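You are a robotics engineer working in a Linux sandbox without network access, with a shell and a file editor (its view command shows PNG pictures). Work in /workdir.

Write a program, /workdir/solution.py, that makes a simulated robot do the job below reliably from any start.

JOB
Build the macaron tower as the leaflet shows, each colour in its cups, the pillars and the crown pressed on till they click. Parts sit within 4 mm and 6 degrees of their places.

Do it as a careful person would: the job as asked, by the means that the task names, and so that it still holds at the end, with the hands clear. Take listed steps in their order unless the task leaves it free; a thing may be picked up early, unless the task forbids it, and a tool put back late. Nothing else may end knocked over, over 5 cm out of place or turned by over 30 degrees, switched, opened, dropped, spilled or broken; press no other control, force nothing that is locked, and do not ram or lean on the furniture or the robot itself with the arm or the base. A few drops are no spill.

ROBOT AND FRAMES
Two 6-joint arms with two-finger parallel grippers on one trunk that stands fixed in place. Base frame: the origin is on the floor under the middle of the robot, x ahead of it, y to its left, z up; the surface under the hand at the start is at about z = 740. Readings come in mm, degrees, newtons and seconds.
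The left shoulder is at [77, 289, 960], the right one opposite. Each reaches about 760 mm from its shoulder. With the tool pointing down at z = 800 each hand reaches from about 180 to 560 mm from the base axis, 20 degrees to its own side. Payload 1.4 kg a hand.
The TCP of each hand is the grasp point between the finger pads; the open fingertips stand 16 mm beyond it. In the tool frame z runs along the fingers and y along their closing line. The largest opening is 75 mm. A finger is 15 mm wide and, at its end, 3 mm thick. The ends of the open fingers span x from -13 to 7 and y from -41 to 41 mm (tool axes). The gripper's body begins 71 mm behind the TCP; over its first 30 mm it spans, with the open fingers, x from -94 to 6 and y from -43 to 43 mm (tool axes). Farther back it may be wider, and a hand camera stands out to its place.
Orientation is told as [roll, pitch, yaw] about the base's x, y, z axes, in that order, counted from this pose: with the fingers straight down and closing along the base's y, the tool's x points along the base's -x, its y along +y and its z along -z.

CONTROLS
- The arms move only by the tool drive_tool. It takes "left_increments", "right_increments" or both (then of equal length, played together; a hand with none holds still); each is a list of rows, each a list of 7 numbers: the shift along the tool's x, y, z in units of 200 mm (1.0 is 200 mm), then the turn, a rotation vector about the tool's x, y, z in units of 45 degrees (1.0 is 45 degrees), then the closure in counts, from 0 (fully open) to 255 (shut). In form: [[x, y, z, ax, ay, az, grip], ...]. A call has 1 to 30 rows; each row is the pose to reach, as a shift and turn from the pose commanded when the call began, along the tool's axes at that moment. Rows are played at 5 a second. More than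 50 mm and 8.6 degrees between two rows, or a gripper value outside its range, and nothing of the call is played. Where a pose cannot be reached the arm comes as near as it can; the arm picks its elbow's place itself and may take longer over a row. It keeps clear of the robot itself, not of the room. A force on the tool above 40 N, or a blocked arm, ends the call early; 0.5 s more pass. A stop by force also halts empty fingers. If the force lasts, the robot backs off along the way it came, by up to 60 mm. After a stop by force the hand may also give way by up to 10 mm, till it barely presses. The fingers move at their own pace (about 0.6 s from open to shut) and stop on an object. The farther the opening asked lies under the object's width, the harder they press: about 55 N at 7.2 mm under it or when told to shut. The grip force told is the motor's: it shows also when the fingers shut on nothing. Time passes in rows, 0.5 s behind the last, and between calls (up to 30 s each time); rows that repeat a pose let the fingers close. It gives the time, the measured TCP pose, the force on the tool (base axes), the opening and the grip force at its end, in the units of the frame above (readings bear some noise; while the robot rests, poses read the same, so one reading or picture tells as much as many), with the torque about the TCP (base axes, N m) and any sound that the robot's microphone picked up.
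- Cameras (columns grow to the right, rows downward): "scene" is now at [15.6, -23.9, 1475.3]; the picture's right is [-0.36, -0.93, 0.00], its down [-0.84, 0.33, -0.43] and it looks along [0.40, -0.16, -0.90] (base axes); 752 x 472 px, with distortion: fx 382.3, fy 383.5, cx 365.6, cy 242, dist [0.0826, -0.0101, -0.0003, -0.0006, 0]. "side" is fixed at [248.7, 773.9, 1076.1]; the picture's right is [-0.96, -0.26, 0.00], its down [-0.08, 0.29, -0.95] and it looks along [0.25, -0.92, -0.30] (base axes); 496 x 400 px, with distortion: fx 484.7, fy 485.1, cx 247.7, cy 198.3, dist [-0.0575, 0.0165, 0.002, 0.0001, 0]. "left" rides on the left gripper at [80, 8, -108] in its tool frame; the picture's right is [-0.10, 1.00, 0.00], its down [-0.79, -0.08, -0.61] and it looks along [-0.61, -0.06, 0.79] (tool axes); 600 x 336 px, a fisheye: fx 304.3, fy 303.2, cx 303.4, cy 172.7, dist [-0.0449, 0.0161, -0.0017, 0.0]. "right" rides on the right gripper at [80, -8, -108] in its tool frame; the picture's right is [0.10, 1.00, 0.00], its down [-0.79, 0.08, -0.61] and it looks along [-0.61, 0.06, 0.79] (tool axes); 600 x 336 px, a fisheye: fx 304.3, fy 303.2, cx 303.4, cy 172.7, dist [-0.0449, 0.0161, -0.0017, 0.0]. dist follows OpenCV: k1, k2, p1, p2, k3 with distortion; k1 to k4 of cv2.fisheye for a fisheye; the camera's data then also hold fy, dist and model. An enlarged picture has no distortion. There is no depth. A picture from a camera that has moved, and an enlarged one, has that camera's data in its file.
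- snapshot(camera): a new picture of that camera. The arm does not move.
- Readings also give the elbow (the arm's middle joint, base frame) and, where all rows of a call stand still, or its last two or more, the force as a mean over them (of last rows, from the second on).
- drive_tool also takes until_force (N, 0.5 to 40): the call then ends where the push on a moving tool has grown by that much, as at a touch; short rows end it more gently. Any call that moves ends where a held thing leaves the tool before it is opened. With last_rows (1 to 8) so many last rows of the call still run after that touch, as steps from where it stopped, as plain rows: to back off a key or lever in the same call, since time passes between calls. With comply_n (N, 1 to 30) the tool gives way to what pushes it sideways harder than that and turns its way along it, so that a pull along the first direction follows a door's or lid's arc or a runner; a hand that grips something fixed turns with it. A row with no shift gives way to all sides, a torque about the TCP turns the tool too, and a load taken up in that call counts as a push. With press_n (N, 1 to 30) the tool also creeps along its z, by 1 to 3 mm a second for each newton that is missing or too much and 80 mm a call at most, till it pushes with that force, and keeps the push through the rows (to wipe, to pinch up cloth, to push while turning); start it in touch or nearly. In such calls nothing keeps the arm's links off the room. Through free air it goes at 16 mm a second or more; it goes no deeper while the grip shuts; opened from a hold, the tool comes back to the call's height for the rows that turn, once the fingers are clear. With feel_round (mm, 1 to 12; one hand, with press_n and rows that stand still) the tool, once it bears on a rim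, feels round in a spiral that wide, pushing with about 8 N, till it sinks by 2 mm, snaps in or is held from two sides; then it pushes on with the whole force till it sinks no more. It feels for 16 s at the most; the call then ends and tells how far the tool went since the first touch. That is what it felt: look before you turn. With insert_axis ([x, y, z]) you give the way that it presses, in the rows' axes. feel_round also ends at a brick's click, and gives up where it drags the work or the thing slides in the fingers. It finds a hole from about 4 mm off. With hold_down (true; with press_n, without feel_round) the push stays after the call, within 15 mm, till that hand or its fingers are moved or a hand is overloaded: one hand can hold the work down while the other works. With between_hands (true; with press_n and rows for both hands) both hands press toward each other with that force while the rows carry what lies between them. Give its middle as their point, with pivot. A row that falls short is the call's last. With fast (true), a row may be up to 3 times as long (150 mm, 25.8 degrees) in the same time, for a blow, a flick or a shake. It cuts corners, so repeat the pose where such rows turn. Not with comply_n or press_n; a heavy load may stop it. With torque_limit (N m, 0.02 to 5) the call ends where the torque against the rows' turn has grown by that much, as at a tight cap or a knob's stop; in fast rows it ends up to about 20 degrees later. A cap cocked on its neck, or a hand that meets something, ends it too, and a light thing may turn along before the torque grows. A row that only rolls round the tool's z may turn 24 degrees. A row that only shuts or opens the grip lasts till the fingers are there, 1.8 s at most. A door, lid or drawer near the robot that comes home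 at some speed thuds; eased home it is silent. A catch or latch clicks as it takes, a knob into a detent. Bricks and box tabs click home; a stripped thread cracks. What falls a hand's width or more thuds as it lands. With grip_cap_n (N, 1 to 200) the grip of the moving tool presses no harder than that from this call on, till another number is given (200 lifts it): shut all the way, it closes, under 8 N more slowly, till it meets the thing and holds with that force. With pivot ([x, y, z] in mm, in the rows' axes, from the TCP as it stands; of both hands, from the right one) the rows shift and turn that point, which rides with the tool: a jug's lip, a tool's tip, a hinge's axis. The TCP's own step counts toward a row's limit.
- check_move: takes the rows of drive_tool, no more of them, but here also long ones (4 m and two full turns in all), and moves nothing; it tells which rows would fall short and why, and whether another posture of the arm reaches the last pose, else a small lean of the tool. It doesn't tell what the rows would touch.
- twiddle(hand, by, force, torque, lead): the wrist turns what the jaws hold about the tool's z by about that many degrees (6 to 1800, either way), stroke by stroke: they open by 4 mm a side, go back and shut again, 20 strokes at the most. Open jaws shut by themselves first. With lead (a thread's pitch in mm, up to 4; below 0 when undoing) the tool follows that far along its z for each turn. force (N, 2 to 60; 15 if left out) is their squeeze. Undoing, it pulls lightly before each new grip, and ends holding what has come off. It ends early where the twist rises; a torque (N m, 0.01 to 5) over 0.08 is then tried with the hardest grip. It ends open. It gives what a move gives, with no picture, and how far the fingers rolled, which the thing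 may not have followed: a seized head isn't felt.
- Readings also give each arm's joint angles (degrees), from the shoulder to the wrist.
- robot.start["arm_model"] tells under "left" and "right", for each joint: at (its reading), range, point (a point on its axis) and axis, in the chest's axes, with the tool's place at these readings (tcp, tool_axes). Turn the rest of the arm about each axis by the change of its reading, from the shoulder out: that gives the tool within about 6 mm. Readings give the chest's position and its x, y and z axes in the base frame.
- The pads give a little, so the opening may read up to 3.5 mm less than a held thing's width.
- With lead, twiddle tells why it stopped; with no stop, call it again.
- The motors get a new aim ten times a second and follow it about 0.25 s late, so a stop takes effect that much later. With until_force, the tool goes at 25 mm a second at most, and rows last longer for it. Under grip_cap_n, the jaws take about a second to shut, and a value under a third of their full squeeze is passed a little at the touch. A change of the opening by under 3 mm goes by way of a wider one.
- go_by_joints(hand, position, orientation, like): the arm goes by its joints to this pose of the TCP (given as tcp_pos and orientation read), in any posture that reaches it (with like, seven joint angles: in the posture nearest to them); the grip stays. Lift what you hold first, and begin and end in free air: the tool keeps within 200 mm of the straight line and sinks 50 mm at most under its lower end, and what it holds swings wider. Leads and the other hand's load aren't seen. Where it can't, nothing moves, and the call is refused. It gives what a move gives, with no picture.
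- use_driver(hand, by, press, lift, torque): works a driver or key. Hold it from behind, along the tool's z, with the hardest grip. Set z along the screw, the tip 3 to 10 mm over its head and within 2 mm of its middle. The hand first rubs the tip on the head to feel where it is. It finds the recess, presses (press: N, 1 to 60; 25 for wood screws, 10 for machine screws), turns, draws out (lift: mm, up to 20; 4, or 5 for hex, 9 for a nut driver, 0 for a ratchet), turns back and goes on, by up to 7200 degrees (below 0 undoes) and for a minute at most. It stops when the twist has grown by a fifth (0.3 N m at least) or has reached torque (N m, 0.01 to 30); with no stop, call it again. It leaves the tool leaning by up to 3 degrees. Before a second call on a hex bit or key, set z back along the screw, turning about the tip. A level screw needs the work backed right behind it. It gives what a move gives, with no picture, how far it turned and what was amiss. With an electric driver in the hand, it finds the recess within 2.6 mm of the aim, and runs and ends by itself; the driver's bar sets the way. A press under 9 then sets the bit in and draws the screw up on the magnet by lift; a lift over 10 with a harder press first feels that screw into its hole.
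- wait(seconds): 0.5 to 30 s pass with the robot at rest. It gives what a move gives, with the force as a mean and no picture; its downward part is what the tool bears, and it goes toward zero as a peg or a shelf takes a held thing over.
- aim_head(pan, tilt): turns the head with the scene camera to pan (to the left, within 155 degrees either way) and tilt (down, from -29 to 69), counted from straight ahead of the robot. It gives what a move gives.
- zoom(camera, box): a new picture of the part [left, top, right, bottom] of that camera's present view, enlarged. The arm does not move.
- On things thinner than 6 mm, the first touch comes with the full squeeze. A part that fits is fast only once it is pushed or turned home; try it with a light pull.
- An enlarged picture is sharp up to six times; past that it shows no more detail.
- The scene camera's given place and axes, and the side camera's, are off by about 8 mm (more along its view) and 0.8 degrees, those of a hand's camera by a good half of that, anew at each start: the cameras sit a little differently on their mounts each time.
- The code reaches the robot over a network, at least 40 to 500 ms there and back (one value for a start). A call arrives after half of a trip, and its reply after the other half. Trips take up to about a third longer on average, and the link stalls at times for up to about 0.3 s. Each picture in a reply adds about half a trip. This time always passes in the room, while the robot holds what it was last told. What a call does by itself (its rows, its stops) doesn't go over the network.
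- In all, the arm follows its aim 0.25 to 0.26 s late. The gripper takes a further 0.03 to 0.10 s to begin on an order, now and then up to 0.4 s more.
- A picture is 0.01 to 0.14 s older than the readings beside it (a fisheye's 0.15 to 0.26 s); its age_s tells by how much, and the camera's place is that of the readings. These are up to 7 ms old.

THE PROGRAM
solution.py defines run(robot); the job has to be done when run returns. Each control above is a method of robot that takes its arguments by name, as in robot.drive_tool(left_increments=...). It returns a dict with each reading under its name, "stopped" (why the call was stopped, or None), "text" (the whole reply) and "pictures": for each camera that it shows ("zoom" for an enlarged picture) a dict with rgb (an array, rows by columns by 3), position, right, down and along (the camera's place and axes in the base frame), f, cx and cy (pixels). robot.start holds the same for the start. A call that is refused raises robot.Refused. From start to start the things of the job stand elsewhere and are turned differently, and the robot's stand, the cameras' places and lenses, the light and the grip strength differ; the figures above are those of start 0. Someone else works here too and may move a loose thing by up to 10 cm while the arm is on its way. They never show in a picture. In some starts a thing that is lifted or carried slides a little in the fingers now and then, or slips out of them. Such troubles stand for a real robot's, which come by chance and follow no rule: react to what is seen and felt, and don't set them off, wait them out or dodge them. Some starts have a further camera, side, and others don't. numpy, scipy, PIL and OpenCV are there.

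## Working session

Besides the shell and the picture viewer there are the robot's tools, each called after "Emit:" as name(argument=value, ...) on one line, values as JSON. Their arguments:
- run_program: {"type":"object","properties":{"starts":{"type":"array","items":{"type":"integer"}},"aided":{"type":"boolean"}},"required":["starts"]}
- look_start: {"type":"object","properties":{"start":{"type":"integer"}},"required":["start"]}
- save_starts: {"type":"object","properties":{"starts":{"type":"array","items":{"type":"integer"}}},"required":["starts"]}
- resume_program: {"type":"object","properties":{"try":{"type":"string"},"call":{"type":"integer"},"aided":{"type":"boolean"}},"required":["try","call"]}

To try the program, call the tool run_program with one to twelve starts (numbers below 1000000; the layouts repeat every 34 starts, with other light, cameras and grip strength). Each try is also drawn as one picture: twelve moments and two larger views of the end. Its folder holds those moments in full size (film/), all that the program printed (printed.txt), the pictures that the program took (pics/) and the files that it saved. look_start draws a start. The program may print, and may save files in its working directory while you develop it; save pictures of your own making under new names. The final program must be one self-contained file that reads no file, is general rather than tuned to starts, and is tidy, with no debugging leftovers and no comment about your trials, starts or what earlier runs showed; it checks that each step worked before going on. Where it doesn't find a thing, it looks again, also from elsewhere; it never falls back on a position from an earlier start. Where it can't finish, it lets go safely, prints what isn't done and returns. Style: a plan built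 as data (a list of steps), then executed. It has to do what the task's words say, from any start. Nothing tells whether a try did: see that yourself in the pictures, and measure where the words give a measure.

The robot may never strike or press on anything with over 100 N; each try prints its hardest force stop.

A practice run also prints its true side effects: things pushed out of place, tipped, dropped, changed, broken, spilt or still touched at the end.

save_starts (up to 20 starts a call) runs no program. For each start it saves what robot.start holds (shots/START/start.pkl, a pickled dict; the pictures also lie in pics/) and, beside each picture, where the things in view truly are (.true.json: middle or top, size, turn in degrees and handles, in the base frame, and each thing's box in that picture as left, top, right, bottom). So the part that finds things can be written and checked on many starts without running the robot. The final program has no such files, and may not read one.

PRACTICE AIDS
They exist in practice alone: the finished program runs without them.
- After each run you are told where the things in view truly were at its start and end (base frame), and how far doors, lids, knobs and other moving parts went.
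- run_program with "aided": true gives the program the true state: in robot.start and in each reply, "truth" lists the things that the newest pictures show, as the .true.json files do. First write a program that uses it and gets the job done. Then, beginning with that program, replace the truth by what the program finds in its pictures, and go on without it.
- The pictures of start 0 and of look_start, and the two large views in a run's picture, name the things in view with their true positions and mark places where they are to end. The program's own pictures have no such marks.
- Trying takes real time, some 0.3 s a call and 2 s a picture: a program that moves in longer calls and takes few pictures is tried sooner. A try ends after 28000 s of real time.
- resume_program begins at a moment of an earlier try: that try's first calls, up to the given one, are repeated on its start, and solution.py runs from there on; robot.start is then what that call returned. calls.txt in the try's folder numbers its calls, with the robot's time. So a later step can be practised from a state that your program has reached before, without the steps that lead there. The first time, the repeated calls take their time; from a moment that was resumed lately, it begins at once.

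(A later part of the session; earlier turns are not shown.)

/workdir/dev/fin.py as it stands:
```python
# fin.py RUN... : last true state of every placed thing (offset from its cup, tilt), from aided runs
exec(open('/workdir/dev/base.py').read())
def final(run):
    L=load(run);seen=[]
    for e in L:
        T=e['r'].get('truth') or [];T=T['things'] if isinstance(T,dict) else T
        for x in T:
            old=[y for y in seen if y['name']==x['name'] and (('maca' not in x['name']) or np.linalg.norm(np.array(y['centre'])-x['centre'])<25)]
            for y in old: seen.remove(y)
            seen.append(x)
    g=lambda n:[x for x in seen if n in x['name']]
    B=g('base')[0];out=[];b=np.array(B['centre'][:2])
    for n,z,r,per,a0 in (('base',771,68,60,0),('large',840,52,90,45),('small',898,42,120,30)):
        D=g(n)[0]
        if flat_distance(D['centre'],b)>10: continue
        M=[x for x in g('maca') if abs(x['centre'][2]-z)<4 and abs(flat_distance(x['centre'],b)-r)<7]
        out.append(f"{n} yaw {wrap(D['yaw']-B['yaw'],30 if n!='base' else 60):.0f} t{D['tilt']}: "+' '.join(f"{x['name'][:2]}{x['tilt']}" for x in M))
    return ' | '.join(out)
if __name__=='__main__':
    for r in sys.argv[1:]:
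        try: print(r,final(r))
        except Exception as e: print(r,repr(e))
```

Emit:
run_program(starts=[11,27,24,16,21,23,12,29], aided=true)

```text
start 11: the program ran to its end; ended at 773 s after 391 calls; force stops 0; side effects: none; picture: runs/029_start11/film.png
truly, at the start (base frame, mm): tower base middle [484.0, -179.0, 762.0], turned -91.0 degrees; large tier middle [439.0, -603.0, 751.0], turned -91.0 degrees; small tier middle [719.0, -622.0, 751.0], turned 35.0 degrees; pink display macaron middle [387.0, 185.0, 757.0], turned 55.0 degrees; yellow display macaron middle [495.0, 5.0, 757.0], turned 0.0 degrees; pink display macaron middle [335.0, 63.0, 755.0], turned 168.0 degrees; yellow display macaron middle [404.0, 98.0, 757.0], turned -82.0 degrees; pink display macaron middle [600.0, 28.0, 757.0], turned 38.0 degrees; yellow display macaron middle [586.0, 257.0, 753.0], turned 13.0 degrees; green display macaron middle [542.0, 98.0, 757.0], turned 22.0 degrees; brown display macaron middle [778.0, 177.0, 753.0], turned -12.0 degrees; green display macaron middle [753.0, 109.0, 753.0], turned -120.0 degrees; brown display macaron middle [666.0, 30.0, 757.0], turned 99.0 degrees; purple display macaron middle [417.0, 265.0, 753.0], turned -153.0 degrees; purple display macaron middle [499.0, 267.0, 753.0], turned -155.0 degrees; purple display macaron middle [604.0, 116.0, 757.0], turned 0.0 degrees
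truly, at the end (base frame, mm): tower base middle [484.0, -178.0, 762.0], turned -91.0 degrees; large tier middle [484.0, -178.0, 833.0], turned 89.0 degrees; small tier middle [719.0, -622.0, 751.0], turned 35.0 degrees; pink display macaron middle [544.0, -144.0, 771.0], turned -7.0 degrees; yellow display macaron middle [543.0, -213.0, 771.0], turned -2.0 degrees; pink display macaron middle [484.0, -246.0, 771.0], turned 170.0 degrees; yellow display macaron middle [486.0, -111.0, 771.0], turned -98.0 degrees; pink display macaron middle [426.0, -144.0, 771.0], turned 38.0 degrees; yellow display macaron middle [425.0, -212.0, 771.0], turned -171.0 degrees; green display macaron middle [521.0, -215.0, 840.0], turned 164.0 degrees; brown display macaron middle [778.0, 177.0, 753.0], turned -12.0 degrees; green display macaron middle [744.0, 142.0, 753.0], turned -120.0 degrees; brown display macaron middle [522.0, -142.0, 840.0], turned 67.0 degrees; purple display macaron middle [417.0, 265.0, 753.0], turned -153.0 degrees; purple display macaron middle [499.0, 267.0, 753.0], turned -155.0 degrees; purple display macaron middle [604.0, 116.0, 757.0], turned 0.0 degrees
EXC Trouble('the green is out of reach')
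calls 392 wall 1370 in robot 1267

start 27: the program ran to its end; ended at 1087 s after 570 calls; force stops 0; side effects: none; picture: runs/029_start27/film.png
truly, at the start (base frame, mm): tower base middle [413.0, -386.0, 762.0], turned -176.0 degrees; large tier middle [384.0, -668.0, 751.0], turned -85.0 degrees; small tier middle [628.0, -733.0, 751.0], turned -54.0 degrees; pink display macaron middle [356.0, -44.0, 757.0], turned 176.0 degrees; yellow display macaron middle [630.0, -112.0, 757.0], turned 58.0 degrees; pink display macaron middle [391.0, -121.0, 757.0], turned -10.0 degrees; yellow display macaron middle [425.0, -219.0, 753.0], turned -138.0 degrees; pink display macaron middle [535.0, 135.0, 753.0], turned -42.0 degrees; yellow display macaron middle [508.0, -231.0, 753.0], turned 136.0 degrees; green display macaron middle [418.0, -55.0, 757.0], turned -90.0 degrees; brown display macaron middle [709.0, -112.0, 753.0], turned 15.0 degrees; green display macaron middle [462.0, 105.0, 753.0], turned 50.0 degrees; brown display macaron middle [308.0, 83.0, 753.0], turned -178.0 degrees; purple display macaron middle [329.0, -102.0, 757.0], turned 175.0 degrees; purple display macaron middle [751.0, -40.0, 753.0], turned -73.0 degrees; purple display macaron middle [625.0, -35.0, 757.0], turned -134.0 degrees
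truly, at the end (base frame, mm): tower base middle [413.0, -386.0, 762.0], turned -176.0 degrees; large tier middle [414.0, -386.0, 833.0], turned -117.0 degrees; small tier middle [414.0, -387.0, 891.0], turned -116.0 degrees; pink display macaron middle [481.0, -382.0, 771.0], turned 150.0 degrees; yellow display macaron middle [346.0, -391.0, 771.0], turned 21.0 degrees; pink display macaron middle [382.0, -446.0, 772.0], turned -97.0 degrees; yellow display macaron middle [444.0, -326.0, 771.0], turned -149.0 degrees; pink display macaron middle [376.0, -330.0, 771.0], turned -23.0 degrees; yellow display macaron middle [451.0, -443.0, 771.0], turned 98.0 degrees; green display macaron middle [430.0, -436.0, 840.0], turned -145.0 degrees; brown display macaron middle [364.0, -403.0, 840.0], turned -10.0 degrees; green display macaron middle [397.0, -337.0, 840.0], turned -9.0 degrees; brown display macaron middle [463.0, -370.0, 840.0], turned 113.0 degrees; purple display macaron middle [416.0, -429.0, 898.0], turned -22.0 degrees; purple display macaron middle [375.0, -368.0, 898.0], turned -99.0 degrees; purple display macaron middle [449.0, -363.0, 898.0], turned -178.0 degrees
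calls 571 wall 1960 in robot 1865

start 24: the program ran to its end; ended at 1446 s after 724 calls; force stops 0; side effects: none; picture: runs/029_start24/film.png
truly, at the start (base frame, mm): tower base middle [532.0, -205.0, 762.0], turned -89.0 degrees; large tier middle [412.0, -545.0, 751.0], turned 5.0 degrees; small tier middle [666.0, -606.0, 751.0], turned -99.0 degrees; pink display macaron middle [404.0, 116.0, 757.0], turned -78.0 degrees; yellow display macaron middle [335.0, 185.0, 755.0], turned -165.0 degrees; pink display macaron middle [574.0, -64.0, 753.0], turned 10.0 degrees; yellow display macaron middle [401.0, 28.0, 757.0], turned -90.0 degrees; pink display macaron middle [754.0, 48.0, 753.0], turned 179.0 degrees; yellow display macaron middle [571.0, 30.0, 757.0], turned 168.0 degrees; green display macaron middle [472.0, 128.0, 757.0], turned -168.0 degrees; brown display macaron middle [362.0, -101.0, 753.0], turned -137.0 degrees; green display macaron middle [651.0, 120.0, 757.0], turned -19.0 degrees; brown display macaron middle [558.0, 106.0, 757.0], turned 93.0 degrees; purple display macaron middle [629.0, 259.0, 753.0], turned 23.0 degrees; purple display macaron middle [531.0, 247.0, 753.0], turned 117.0 degrees; purple display macaron middle [693.0, 37.0, 757.0], turned -10.0 degrees
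truly, at the end (base frame, mm): tower base middle [532.0, -205.0, 762.0], turned -89.0 degrees; large tier middle [532.0, -205.0, 833.0], turned 0.0 degrees; small tier middle [532.0, -206.0, 891.0], turned 31.0 degrees; pink display macaron middle [591.0, -170.0, 771.0], turned -110.0 degrees; yellow display macaron middle [472.0, -239.0, 772.0], turned 2.0 degrees; pink display macaron middle [533.0, -273.0, 771.0], turned -19.0 degrees; yellow display macaron middle [532.0, -137.0, 771.0], turned -31.0 degrees; pink display macaron middle [473.0, -172.0, 771.0], turned 120.0 degrees; yellow display macaron middle [592.0, -239.0, 771.0], turned 136.0 degrees; green display macaron middle [569.0, -242.0, 840.0], turned 147.0 degrees; brown display macaron middle [568.0, -168.0, 840.0], turned -165.0 degrees; green display macaron middle [495.0, -169.0, 840.0], turned -108.0 degrees; brown display macaron middle [495.0, -243.0, 840.0], turned -118.0 degrees; purple display macaron middle [553.0, -168.0, 898.0], turned -52.0 degrees; purple display macaron middle [554.0, -242.0, 898.0], turned -108.0 degrees; purple display macaron middle [489.0, -206.0, 898.0], turned -66.0 degrees
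calls 725 wall 2388 in robot 2263

start 16: the program ran to its end; ended at 1312 s after 681 calls; force stops 0; side effects: none; picture: runs/029_start16/film.png
truly, at the start (base frame, mm): tower base middle [493.0, -147.0, 762.0], turned -172.0 degrees; large tier middle [425.0, -446.0, 751.0], turned -156.0 degrees; small tier middle [667.0, -618.0, 751.0], turned -148.0 degrees; pink display macaron middle [427.0, 328.0, 753.0], turned -69.0 degrees; yellow display macaron middle [473.0, 76.0, 757.0], turned -90.0 degrees; pink display macaron middle [781.0, 159.0, 753.0], turned 42.0 degrees; yellow display macaron middle [386.0, 55.0, 757.0], turned 153.0 degrees; pink display macaron middle [577.0, 208.0, 757.0], turned 72.0 degrees; yellow display macaron middle [416.0, 145.0, 757.0], turned 173.0 degrees; green display macaron middle [473.0, 143.0, 757.0], turned -90.0 degrees; brown display macaron middle [560.0, 134.0, 757.0], turned -21.0 degrees; green display macaron middle [674.0, 210.0, 757.0], turned -90.0 degrees; brown display macaron middle [682.0, 72.0, 757.0], turned 120.0 degrees; purple display macaron middle [573.0, 329.0, 753.0], turned -109.0 degrees; purple display macaron middle [488.0, 8.0, 753.0], turned 24.0 degrees; purple display macaron middle [500.0, 300.0, 753.0], turned 72.0 degrees
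truly, at the end (base frame, mm): tower base middle [461.0, -195.0, 762.0], turned -171.0 degrees; large tier middle [460.0, -195.0, 833.0], turned -112.0 degrees; small tier middle [460.0, -195.0, 891.0], turned -111.0 degrees; pink display macaron middle [436.0, -258.0, 771.0], turned -167.0 degrees; yellow display macaron middle [486.0, -132.0, 771.0], turned -127.0 degrees; pink display macaron middle [418.0, -142.0, 771.0], turned -9.0 degrees; yellow display macaron middle [503.0, -248.0, 771.0], turned 102.0 degrees; pink display macaron middle [528.0, -185.0, 771.0], turned 124.0 degrees; yellow display macaron middle [393.0, -205.0, 771.0], turned 136.0 degrees; green display macaron middle [481.0, -243.0, 840.0], turned -114.0 degrees; brown display macaron middle [508.0, -175.0, 840.0], turned -180.0 degrees; green display macaron middle [440.0, -147.0, 840.0], turned -83.0 degrees; brown display macaron middle [413.0, -215.0, 840.0], turned 97.0 degrees; purple display macaron middle [420.0, -179.0, 898.0], turned -100.0 degrees; purple display macaron middle [467.0, -237.0, 898.0], turned 46.0 degrees; purple display macaron middle [494.0, -168.0, 898.0], turned 8.0 degrees
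calls 682 wall 2243 in robot 2097

start 21: the program ran to its end; ended at 639 s after 337 calls; force stops 0; side effects: none; picture: runs/029_start21/film.png
truly, at the start (base frame, mm): tower base middle [430.0, -259.0, 762.0], turned -89.0 degrees; large tier middle [407.0, -661.0, 751.0], turned -170.0 degrees; small tier middle [623.0, -664.0, 751.0], turned -146.0 degrees; pink display macaron middle [367.0, 108.0, 757.0], turned 145.0 degrees; yellow display macaron middle [495.0, 221.0, 753.0], turned 114.0 degrees; pink display macaron middle [569.0, 197.0, 753.0], turned 109.0 degrees; yellow display macaron middle [351.0, -22.0, 757.0], turned -90.0 degrees; pink display macaron middle [353.0, 39.0, 757.0], turned -112.0 degrees; yellow display macaron middle [617.0, 110.0, 757.0], turned 3.0 degrees; green display macaron middle [285.0, 135.0, 755.0], turned 168.0 degrees; brown display macaron middle [730.0, -18.0, 753.0], turned -100.0 degrees; green display macaron middle [729.0, 153.0, 753.0], turned -125.0 degrees; brown display macaron middle [435.0, 115.0, 757.0], turned -106.0 degrees; purple display macaron middle [320.0, -92.0, 753.0], turned 62.0 degrees; purple display macaron middle [521.0, 49.0, 757.0], turned -157.0 degrees; purple display macaron middle [463.0, -112.0, 753.0], turned 174.0 degrees
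truly, at the end (base frame, mm): tower base middle [430.0, -259.0, 762.0], turned -89.0 degrees; large tier middle [431.0, -259.0, 833.0], turned -179.0 degrees; small tier middle [623.0, -664.0, 751.0], turned -146.0 degrees; pink display macaron middle [489.0, -224.0, 771.0], turned 11.0 degrees; yellow display macaron middle [429.0, -191.0, 771.0], turned 67.0 degrees; pink display macaron middle [371.0, -226.0, 771.0], turned 66.0 degrees; yellow display macaron middle [490.0, -292.0, 771.0], turned 150.0 degrees; pink display macaron middle [431.0, -327.0, 771.0], turned -142.0 degrees; yellow display macaron middle [372.0, -294.0, 771.0], turned -39.0 degrees; green display macaron middle [468.0, -295.0, 840.0], turned 168.0 degrees; brown display macaron middle [730.0, -18.0, 753.0], turned -100.0 degrees; green display macaron middle [393.0, -223.0, 840.0], turned 133.0 degrees; brown display macaron middle [467.0, -222.0, 840.0], turned -146.0 degrees; purple display macaron middle [320.0, -92.0, 753.0], turned 62.0 degrees; purple display macaron middle [521.0, 49.0, 757.0], turned -157.0 degrees; purple display macaron middle [463.0, -112.0, 753.0], turned 174.0 degrees
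EXC Trouble('the brown is out of reach')
calls 338 wall 1138 in robot 1021

start 23: the program ran to its end; ended at 287 s after 142 calls; force stops 0; side effects: none; picture: runs/029_start23/film.png
truly, at the start (base frame, mm): tower base middle [375.0, -214.0, 762.0], turned 172.0 degrees; large tier middle [401.0, -583.0, 751.0], turned -91.0 degrees; small tier middle [587.0, -649.0, 751.0], turned -173.0 degrees; pink display macaron middle [547.0, -131.0, 753.0], turned -134.0 degrees; yellow display macaron middle [484.0, 134.0, 757.0], turned -169.0 degrees; pink display macaron middle [593.0, 211.0, 753.0], turned 48.0 degrees; yellow display macaron middle [355.0, 60.0, 757.0], turned -153.0 degrees; pink display macaron middle [734.0, -33.0, 753.0], turned -38.0 degrees; yellow display macaron middle [734.0, 116.0, 753.0], turned -123.0 degrees; green display macaron middle [634.0, 63.0, 757.0], turned 16.0 degrees; brown display macaron middle [550.0, 124.0, 757.0], turned -18.0 degrees; green display macaron middle [634.0, 133.0, 757.0], turned -95.0 degrees; brown display macaron middle [310.0, 202.0, 753.0], turned 14.0 degrees; purple display macaron middle [400.0, 200.0, 753.0], turned -96.0 degrees; purple display macaron middle [503.0, -38.0, 757.0], turned -33.0 degrees; purple display macaron middle [534.0, -237.0, 753.0], turned -14.0 degrees
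truly, at the end (base frame, mm): tower base middle [375.0, -214.0, 762.0], turned 172.0 degrees; large tier middle [401.0, -583.0, 751.0], turned -91.0 degrees; small tier middle [587.0, -649.0, 751.0], turned -173.0 degrees; pink display macaron middle [401.0, -277.0, 771.0], turned -60.0 degrees; yellow display macaron middle [349.0, -152.0, 771.0], turned 151.0 degrees; pink display macaron middle [417.0, -162.0, 771.0], turned 6.0 degrees; yellow display macaron middle [441.0, -224.0, 771.0], turned 167.0 degrees; pink display macaron middle [734.0, -33.0, 753.0], turned -38.0 degrees; yellow display macaron middle [734.0, 116.0, 753.0], turned -123.0 degrees; green display macaron middle [634.0, 63.0, 757.0], turned 16.0 degrees; brown display macaron middle [550.0, 124.0, 757.0], turned -18.0 degrees; green display macaron middle [634.0, 133.0, 757.0], turned -95.0 degrees; brown display macaron middle [310.0, 202.0, 753.0], turned 14.0 degrees; purple display macaron middle [400.0, 200.0, 753.0], turned -96.0 degrees; purple display macaron middle [503.0, -38.0, 757.0], turned -33.0 degrees; purple display macaron middle [534.0, -237.0, 753.0], turned -14.0 degrees
EXC Trouble('the pink is out of reach')
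calls 143 wall 587 in robot 496

start 12: the program ran to its end; ended at 967 s after 467 calls; force stops 0; side effects: tw mac22 is still touched; picture: runs/029_start12/film.png
truly, at the start (base frame, mm): tower base middle [460.0, -255.0, 762.0], turned -90.0 degrees; large tier middle [406.0, -595.0, 751.0], turned -100.0 degrees; small tier middle [683.0, -663.0, 751.0], turned 79.0 degrees; pink display macaron middle [457.0, 21.0, 757.0], turned 13.0 degrees; yellow display macaron middle [732.0, 106.0, 753.0], turned -17.0 degrees; pink display macaron middle [509.0, 207.0, 753.0], turned 72.0 degrees; yellow display macaron middle [605.0, 58.0, 757.0], turned 155.0 degrees; pink display macaron middle [398.0, 234.0, 753.0], turned 133.0 degrees; yellow display macaron middle [375.0, 116.0, 757.0], turned -179.0 degrees; green display macaron middle [320.0, -112.0, 753.0], turned 109.0 degrees; brown display macaron middle [481.0, -112.0, 753.0], turned 166.0 degrees; green display macaron middle [463.0, 121.0, 757.0], turned 93.0 degrees; brown display macaron middle [301.0, -206.0, 753.0], turned 162.0 degrees; purple display macaron middle [616.0, -29.0, 757.0], turned 37.0 degrees; purple display macaron middle [555.0, -116.0, 753.0], turned -11.0 degrees; purple display macaron middle [532.0, 72.0, 757.0], turned -96.0 degrees
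truly, at the end (base frame, mm): tower base middle [460.0, -255.0, 762.0], turned -90.0 degrees; large tier middle [460.0, -255.0, 833.0], turned -90.0 degrees; small tier middle [460.0, -255.0, 891.0], turned -89.0 degrees; pink display macaron middle [459.0, -324.0, 771.0], turned -137.0 degrees; yellow display macaron middle [401.0, -289.0, 771.0], turned -84.0 degrees; pink display macaron middle [401.0, -221.0, 771.0], turned -107.0 degrees; yellow display macaron middle [459.0, -188.0, 771.0], turned 121.0 degrees; pink display macaron middle [519.0, -222.0, 771.0], turned 114.0 degrees; yellow display macaron middle [519.0, -290.0, 771.0], turned 120.0 degrees; green display macaron middle [496.0, -292.0, 840.0], turned -9.0 degrees; brown display macaron middle [497.0, -219.0, 840.0], turned -164.0 degrees; green display macaron middle [423.0, -219.0, 840.0], turned 48.0 degrees; brown display macaron middle [423.0, -292.0, 840.0], turned 134.0 degrees; purple display macaron middle [616.0, -29.0, 757.0], turned 37.0 degrees; purple display macaron middle [483.0, -292.0, 898.0], turned -27.0 degrees; purple display macaron middle [531.0, 73.0, 757.0], turned -96.0 degrees
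EXC Trouble('a pose is out of reach')
calls 468 wall 1662 in robot 1544

start 29: the program ran to its end; ended at 955 s after 430 calls; force stops 0; side effects: tw mac10 is still touched; picture: runs/029_start29/film.png
truly, at the start (base frame, mm): tower base middle [521.0, -111.0, 762.0], turned -90.0 degrees; large tier middle [444.0, -404.0, 751.0], turned -84.0 degrees; small tier middle [673.0, -507.0, 751.0], turned 144.0 degrees; pink display macaron middle [368.0, 363.0, 753.0], turned 81.0 degrees; yellow display macaron middle [371.0, -206.0, 753.0], turned -85.0 degrees; pink display macaron middle [552.0, 27.0, 753.0], turned 85.0 degrees; yellow display macaron middle [493.0, 348.0, 753.0], turned 35.0 degrees; pink display macaron middle [775.0, 287.0, 753.0], turned 139.0 degrees; yellow display macaron middle [648.0, 179.0, 757.0], turned 60.0 degrees; green display macaron middle [781.0, 139.0, 753.0], turned -77.0 degrees; brown display macaron middle [380.0, -10.0, 753.0], turned -80.0 degrees; green display macaron middle [392.0, 196.0, 757.0], turned -34.0 degrees; brown display macaron middle [572.0, 159.0, 757.0], turned -14.0 degrees; purple display macaron middle [474.0, 32.0, 753.0], turned -112.0 degrees; purple display macaron middle [663.0, 284.0, 757.0], turned -157.0 degrees; purple display macaron middle [466.0, 177.0, 757.0], turned 70.0 degrees
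truly, at the end (base frame, mm): tower base middle [521.0, -111.0, 762.0], turned -90.0 degrees; large tier middle [521.0, -111.0, 833.0], turned 90.0 degrees; small tier middle [673.0, -507.0, 751.0], turned 144.0 degrees; pink display macaron middle [581.0, -77.0, 771.0], turned 4.0 degrees; yellow display macaron middle [580.0, -145.0, 771.0], turned -83.0 degrees; pink display macaron middle [521.0, -180.0, 771.0], turned 10.0 degrees; yellow display macaron middle [462.0, -144.0, 771.0], turned -10.0 degrees; pink display macaron middle [463.0, -77.0, 771.0], turned 88.0 degrees; yellow display macaron middle [522.0, -43.0, 771.0], turned 28.0 degrees; green display macaron middle [747.0, 151.0, 753.0], turned -75.0 degrees; brown display macaron middle [557.0, -74.0, 840.0], turned -98.0 degrees; green display macaron middle [558.0, -147.0, 840.0], turned -60.0 degrees; brown display macaron middle [360.0, -37.0, 753.0], turned 16.0 degrees; purple display macaron middle [474.0, 32.0, 753.0], turned -112.0 degrees; purple display macaron middle [663.0, 284.0, 757.0], turned -157.0 degrees; purple display macaron middle [466.0, 177.0, 757.0], turned 70.0 degrees
EXC Trouble('a pose is out of reach')
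calls 431 wall 1532 in robot 1426
```

```bash
cd /workdir; for s in 11 21 23 12 29; do echo "== $s"; grep -v "jaw\|settled" runs/029_start$s/notes.txt | grep '^\[' | cut -c1-150 | tac | sed '/STEP/q' | tac | head -48; done
```

```text
== 11
[362] STEP 10 ('fill', 'green', 'large tier', 225) t 717.3
[362]  DRAG green [747.4 126.3 739. ] left lean 57 cost 1.6 -> [743.7 154.  739. ]
[366]   located green [ 2.  -6.  -2.9 -0.2]
[369]   touch [ 2.8  0.8  5.3 -0.1 -0.7  0.2] F [-3.   1.3  1.5]
[370]   touch [ 3.1 -3.7  7.2 -0.6 -0.9 -0.3] F [ 3.1 -0.5 -1.6]
[372]   located green [ 2.1 -2.3  0.3  0.2]
[372]   dragged to [749.5 133.8 736.4]
[372]  DRAG green [749.5 133.8 736.4] left lean 57 cost 1.6 -> [742.2 160.9 736.4]
[375]   located green [-1.3 -3.7 -0.8 -0.2]
[378]   touch [ 2.6 -1.5  5.6 -0.  -0.9 -0.1] F [-0.6  0.2  1.8]
[379]   touch [ 2.5 -3.8  7.9 -0.4 -1.3 -0.3] F [ 4.5 -1.2 -1.6]
[381]   located green [0.  1.1 1.  0.6]
[381]   dragged to [744.1 146.6 736.5]
[381]  DRAG green [744.1 146.6 736.5] left lean 57 cost 1.6 -> [740.9 170.4 736.5]
[384]   located green [-0.7 -3.7  0.3 -0.6]
[387]   touch [ 3.1  0.2  5.6 -0.3 -0.8  0.1] F [-3.7  0.9  2. ]
[388]   touch [ 2.2 -3.7  6.6 -0.3 -1.3  0.1] F [ 4.1 -0.3 -1.1]
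[390]   located green [-0.9  2.8 -0.1 -0. ]
[390]   dragged to [740.9 157.6 736.7]
[390]   !! TROUBLE in attempt : the green is out of reach
[391]   !! TROUBLE in attempt : the green is out of reach
[391]   !! TROUBLE in attempt : the green is out of reach
[391]   !! TROUBLE in attempt : the green is out of reach
[391]   !! TROUBLE in attempt : the green is out of reach
[391]   !! TROUBLE in attempt : the green is out of reach
[391]   !! TROUBLE in attempt : the green is out of reach
== 21
[337] STEP 11 ('fill', 'brown', 'large tier', 315) t 638.1
[337]   !! TROUBLE in attempt : the brown is out of reach
[337]   !! TROUBLE in attempt : the brown is out of reach
[337]   !! TROUBLE in attempt : the brown is out of reach
[337]   !! TROUBLE in attempt : the brown is out of reach
[337]   !! TROUBLE in attempt : the brown is out of reach
[337]   !! TROUBLE in attempt : the brown is out of reach
[337]   !! TROUBLE in attempt : the brown is out of reach
== 23
[142] STEP 4 ('fill', 'pink', 'base', 240) t 286.3
[142]   !! TROUBLE in attempt : the pink is out of reach
[142]   !! TROUBLE in attempt : the pink is out of reach
[142]   !! TROUBLE in attempt : the pink is out of reach
[142]   !! TROUBLE in attempt : the pink is out of reach
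[142]   !! TROUBLE in attempt : the pink is out of reach
[142]   !! TROUBLE in attempt : the pink is out of reach
[142]   !! TROUBLE in attempt : the pink is out of reach
== 12
[455] STEP 15 ('fill', 'purple', 'small tier', 150) t 945.9
[455]  take purple [534.2  89.3 743.4] right lean 30 cost 9.3 -> [ 491.5 -205.3  889.3]
[457]   located purple [1.6 1.7 5.  0.2]
[460]   touch [ 3.7  5.2  3.9  0.8 -1.   0.3] F [0.1 0.1 0.7]
[466]   touch [-0.2  1.6  1.2  0.1 -0.3  0.1] F [-1.7 -0.6  2. ]
[467]   !! TROUBLE in glide : a pose is out of reach
[467]   !! TROUBLE in glide : a pose is out of reach
[467]   !! TROUBLE in glide : a pose is out of reach
[467]   !! TROUBLE in glide : a pose is out of reach
[467]   !! TROUBLE in glide : a pose is out of reach
[467]   !! TROUBLE in glide : a pose is out of reach
[467]   !! TROUBLE in glide : a pose is out of reach
== 29
[365] STEP 10 ('fill', 'green', 'large tier', 225) t 800.8
[365]  DRAG green [776.7 139.8 739.8] left lean 63 cost 7.1 -> [750.8 150.5 739.8]
[369]   located green [-0.7 -4.5 -2.5  0.6]
[372]   touch [ 1.2 -0.1  3.5 -0.3 -0.8  0.1] F [-4.1  1.2  2.5]
[374]   touch [ 1.8 -0.8  6.5 -0.6 -1.3  0.3] F [1.8 0.  0.1]
[376]   located green [-3.3  3.6  0.5 -0. ]
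[376]   dragged to [757.8 145.  737.8]
[376]  DRAG green [757.8 145.  737.8] left lean 57 cost 2.0 -> [731.9 155.7 737.8]
[379]   located green [-1.4 -4.2 -0.5 -0. ]
[382]   touch [ 0.9  0.6  4.8 -0.2 -0.6  0.2] F [-4.4  1.   0.9]
[384]   touch [ 3.6 -2.   8.1 -0.4 -1.   0.3] F [ 3.7 -1.2 -1.3]
[386]   located green [ 3.3  0.8  1.1 -0.3]
[386]   dragged to [745.  147.7 738.4]
[386]  DRAG green [745.  147.7 738.4] left lean 50 cost 1.8 -> [733.  168.5 738.4]
[389]   located green [-1.4 -4.  -0.9 -0.2]
[392]   touch [ 2.7  0.9  5.1 -0.3 -0.8  0.2] F [-4.2  0.6  2.2]
[393]   touch [ 4.2 -1.8  7.4 -0.4 -1.3  0.2] F [ 4.  -1.2 -1.1]
[395]   located green [ 1.7 -1.7  1.   0.3]
[395]   dragged to [739.4 152.4 738.5]
[395]  take brown [566.7 162.4 744.3] left lean 0 cost 6.3 -> [355. -36. 740.]
[400]   located brown [ 2.5 -4.2  1.3  0.3]
[403]   touch [-2.2 -0.  -3.5  0.1  0.3 -0.2] F [-0.6  0.6  0.1]
[406]   touch [-2.1  0.  -5.3  0.1  0.5 -0. ] F [ 2.4 -1.   0.5]
[408]   touch [ 0.9  0.1  1.2  0.1 -0.2  0.1] F [ 0.2 -0.2  1.5]
[410]   held w 39.4 off [-0.3 -0.5 -1.6]
[413]   load [ 1.8  0.2 -0.9  0.  -1.   0. ]
[415]   touch [ 0.8  0.6  6.4  0.1 -0.2  0.2] F [0.7 0.3 4.7]
[417]  take green [739.4 152.4 738.5] left lean 49 cost 16.5 -> [ 355. -204.  740.]
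[420]   located green [ 2.9  2.  -0.9 -0.1]
[425]   touch [ 3.1  0.5  3.5  0.  -0.8  0.2] F [-3.4  0.6  1.6]
[429]   touch [ 1.3  1.1  1.3  0.1 -0.4  0. ] F [-4.4  0.4  1.5]
[430]   !! TROUBLE in glide : a pose is out of reach
[430]   !! TROUBLE in glide : a pose is out of reach
[430]   !! TROUBLE in glide : a pose is out of reach
[430]   !! TROUBLE in glide : a pose is out of reach
[430]   !! TROUBLE in glide : a pose is out of reach
[430]   !! TROUBLE in glide : a pose is out of reach
[430]   !! TROUBLE in glide : a pose is out of reach
```

```bash
cd /workdir && for s in 27 24 16; do echo "== $s"; grep "TROUBLE\|DRAG\|dragged\|SEARCH\|UNTW\|FIND\|MOVED\|VERDICT blue" runs/029_start$s/notes.txt | cut -c1-130; done; python3 dev/fin.py $(ls runs | grep "^029"); cat dev/map.py
```

```text
== 27
[155]   MOVED yellow [ 638.4 -108.   742.5] [ 630.8 -109.8  739.4]
[165]   !! TROUBLE in sight_load : the yellow does not show between the fingers
[357]  DRAG small tier [ 638.1 -732.8  740. ] right lean 50 cost 4.4 -> [ 596.9 -701.1  740. ]
[365]   MOVED small tier [ 638.1 -732.8  740. ] [ 574.6 -726.1  744.7]
[365]   !! TROUBLE in drag : the small tier has been moved
[447]  DRAG purple [758.  -35.8 738.2] right lean 63 cost 8.5 -> [754.3 -63.5 738.2]
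[456]   dragged to [759.5 -53.6 742.6]
[456]  DRAG purple [759.5 -53.6 742.6] right lean 63 cost 6.6 -> [742.4 -75.8 742.6]
[466]   dragged to [752.9 -56.3 742.6]
[466]  DRAG purple [752.9 -56.3 742.6] right lean 63 cost 6.2 -> [728.6 -70.3 742.6]
[476]   dragged to [747.7 -58.6 743.8]
[476]  DRAG purple [747.7 -58.6 743.8] right lean 63 cost 5.4 -> [723.4 -72.6 743.8]
[486]   dragged to [734.1 -64.1 743.5]
[486]  DRAG purple [734.1 -64.1 743.5] right lean 63 cost 5.7 -> [708.2 -74.9 743.5]
[497]   dragged to [716.6 -63.4 742.5]
[497]  DRAG purple [716.6 -63.4 742.5] right lean 63 cost 2.2 -> [694.4 -80.4 742.5]
[506]   dragged to [702.3 -76.1 742.2]
[569]   VERDICT blue [1.8 0.4 0.2] 0.86 62
== 24
[108]   !! TROUBLE in attempt : the pink macaron sits askew
[153]  DRAG pink [735.4  54.1 738.3] left lean 57 cost 6.9 -> [731.8  81.9 738.3]
[164]   dragged to [735.5  65.8 739.8]
[164]  DRAG pink [735.5  65.8 739.8] left lean 57 cost 4.7 -> [731.9  93.6 739.8]
[173]   dragged to [733.9  79.3 739.9]
[173]  DRAG pink [733.9  79.3 739.9] left lean 50 cost 3.5 -> [730.3 107.1 739.9]
[182]   dragged to [733.7  84.6 739.8]
[182]  DRAG pink [733.7  84.6 739.8] left lean 50 cost 3.1 -> [730.  112.3 739.8]
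[191]   dragged to [732.2  90.8 739.8]
[191]  DRAG pink [732.2  90.8 739.8] left lean 50 cost 2.5 -> [728.5 118.6 739.8]
[200]   dragged to [730.5  99.  739.9]
[200]  DRAG pink [730.5  99.  739.9] left lean 50 cost 1.8 -> [730.5 127.  739.9]
[211]   dragged to [728.6 105.2 737.1]
[211]  DRAG pink [728.6 105.2 737.1] left lean 50 cost 1.7 -> [728.6 133.2 737.1]
[222]   dragged to [733.5 125.5 739.6]
[222]  DRAG pink [733.5 125.5 739.6] left lean 50 cost 1.7 -> [729.9 153.3 739.6]
[232]   MOVED pink [730.9 141.2 739.4] [729.6 130.6 737.7]
[232]   dragged to [729.9 130.7 737.3]
[232]  DRAG pink [729.9 130.7 737.3] left lean 50 cost 1.5 -> [729.9 158.7 737.3]
[243]   dragged to [733.2 145.6 739.7]
[243]  DRAG pink [733.2 145.6 739.7] left lean 50 cost 1.5 -> [729.6 173.3 739.7]
[252]   dragged to [731.7 162.4 739.4]
[260]   !! TROUBLE in take : something is under the left hand
[525]   !! TROUBLE in take : the small tier has been moved
[685]   VERDICT blue [1.7 1.  0.3] 0.54 39
[688]   VERDICT blue [1.9 1.3 0.2] 0.86 62
[688]   !! TROUBLE in attempt : the blue macaron sits askew
[704]   VERDICT blue [2.3 1.7 0.2] 0.47 34
[707]   VERDICT blue [2.4 2.1 0.2] 0.67 48
[707]   !! TROUBLE in attempt : the blue macaron sits askew
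[723]   VERDICT blue [1.3 0.5 0.3] 0.71 51
== 16
[73]  FIND TOWER
[75]   !! TROUBLE in attempt : the tower does not show where it was
[193]  DRAG pink [765.4 158.6 738. ] left lean 57 cost 8.3 -> [741.1 172.6 738. ]
[205]   dragged to [752.6 167.4 740.9]
[205]  DRAG pink [752.6 167.4 740.9] left lean 57 cost 3.7 -> [725.5 174.6 740.9]
[215]   dragged to [734.  169.6 741.4]
[644]   !! TROUBLE in take : the blue has been moved
[679]   VERDICT blue [0.9 0.6 0.1] 0.96 69
029_start11 base yaw 0 t0: pi2 ye0 pi0 ye1 pi1 ye0 | large yaw 0 t0: gr0 br0
029_start12 base yaw 0 t0: pi1 ye0 pi0 ye1 pi1 ye2 | large yaw 0 t0: pi2 gr0 br0 gr0 br0 | small yaw 1 t0: pu0
029_start16 base yaw 0 t0: pi0 ye0 pi0 ye0 pi0 ye1 | large yaw -1 t0: gr0 br0 gr0 br0 | small yaw 0 t0: pu0 pu0 pu0
029_start21 base yaw 0 t0: pi0 ye0 pi0 ye1 pi0 ye0 | large yaw 0 t0: gr0 gr0 br0
029_start23 base yaw 0 t0: pi0 ye0 pi2 ye2
029_start24 base yaw 0 t0: pi0 ye4 pi0 ye0 pi0 ye0 | large yaw -1 t0: gr0 br0 gr0 br0 | small yaw 0 t0: pu0 pu0 pu0
029_start27 base yaw 0 t0: pi1 ye0 pi3 ye0 pi0 ye0 | large yaw -1 t0: gr0 br0 gr0 br0 | small yaw 0 t0: pu0 pu0 pu0
029_start29 base yaw 0 t0: pi2 ye0 pi2 ye1 pi0 ye1 | large yaw 0 t0: br0 gr0
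# map.py RUN[:call]... : the model of the room from above
exec(open('/workdir/dev/base.py').read());include('see')
COL=dict(pink=(180,130,255),yellow=(0,220,255),green=(80,200,100),brown=(40,70,120),purple=(200,80,150),blue=(230,150,50),gold=(0,150,200),white=(235,235,235))
def builder(run,call=None):
    S=pickle.load(open(f'/workdir/runs/{run}/states.pkl','rb'));s=S[call or max(S)];b=Builder(FakeRobot(dict(s['readings'])));load_state(b,s);return b,s
def plan_view(b,k=.62):
    im=np.full((int(720*k),int(1270*k),3),255,'u1');u=lambda p:(int((470-p[1])*k),int((870-p[0])*k));r=b.room
    sq=np.array([(1,1),(1,-1),(-1,-1),(-1,1)])
    for P,half,c in((r.table,r.table_half,(220,190,160)),(r.tray,TRAY_HALF,(200,210,210))): cv2.fillPoly(im,[np.array([u(p) for p in P.at(np.c_[sq*half,np.zeros(4)])])],c)
    cv2.fillPoly(im,[np.array([u(p) for p in r.leaflet.at(np.c_[sq*[LEAFLET_DEPTH/2,LEAFLET_HALF_WIDTH]+[LEAFLET_DEPTH/2,0],np.zeros(4)])])],(150,150,150))
    for h in SIDE:
        for R in(690,740): cv2.circle(im,u(SHOULDER[h]),int(R*k),(0,0,255) if h=='left' else (255,0,0),1)
    for t in sorted(r.things,key=lambda t:t.pose.p[2]):
        cv2.circle(im,u(t.pose.p),int(t.shape.radius*k),COL[t.shape.colour],-1);cv2.circle(im,u(t.pose.p),int(t.shape.radius*k),(0,0,0),1)
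        d=min(flat_distance(t.pose.p,SHOULDER[h]) for h in SIDE)
        if d>670: cv2.putText(im,'%d'%d,u(t.pose.p+[25,15,0]),0,.4,(0,0,0),1)
    return im
if __name__=='__main__':
    ims=[]
    for a in sys.argv[1:]:
        run,_,c=a.partition(':');b,s=builder(run,int(c) if c else None);im=plan_view(b);cv2.putText(im,a,(5,15),0,.5,(0,0,0),1);ims.append(im)
    sheet(ims,2)
```

```bash
cd /workdir && python3 dev/map.py 029_start11 029_start21 029_start23 029_start24:153
```

```text
(no output)
```

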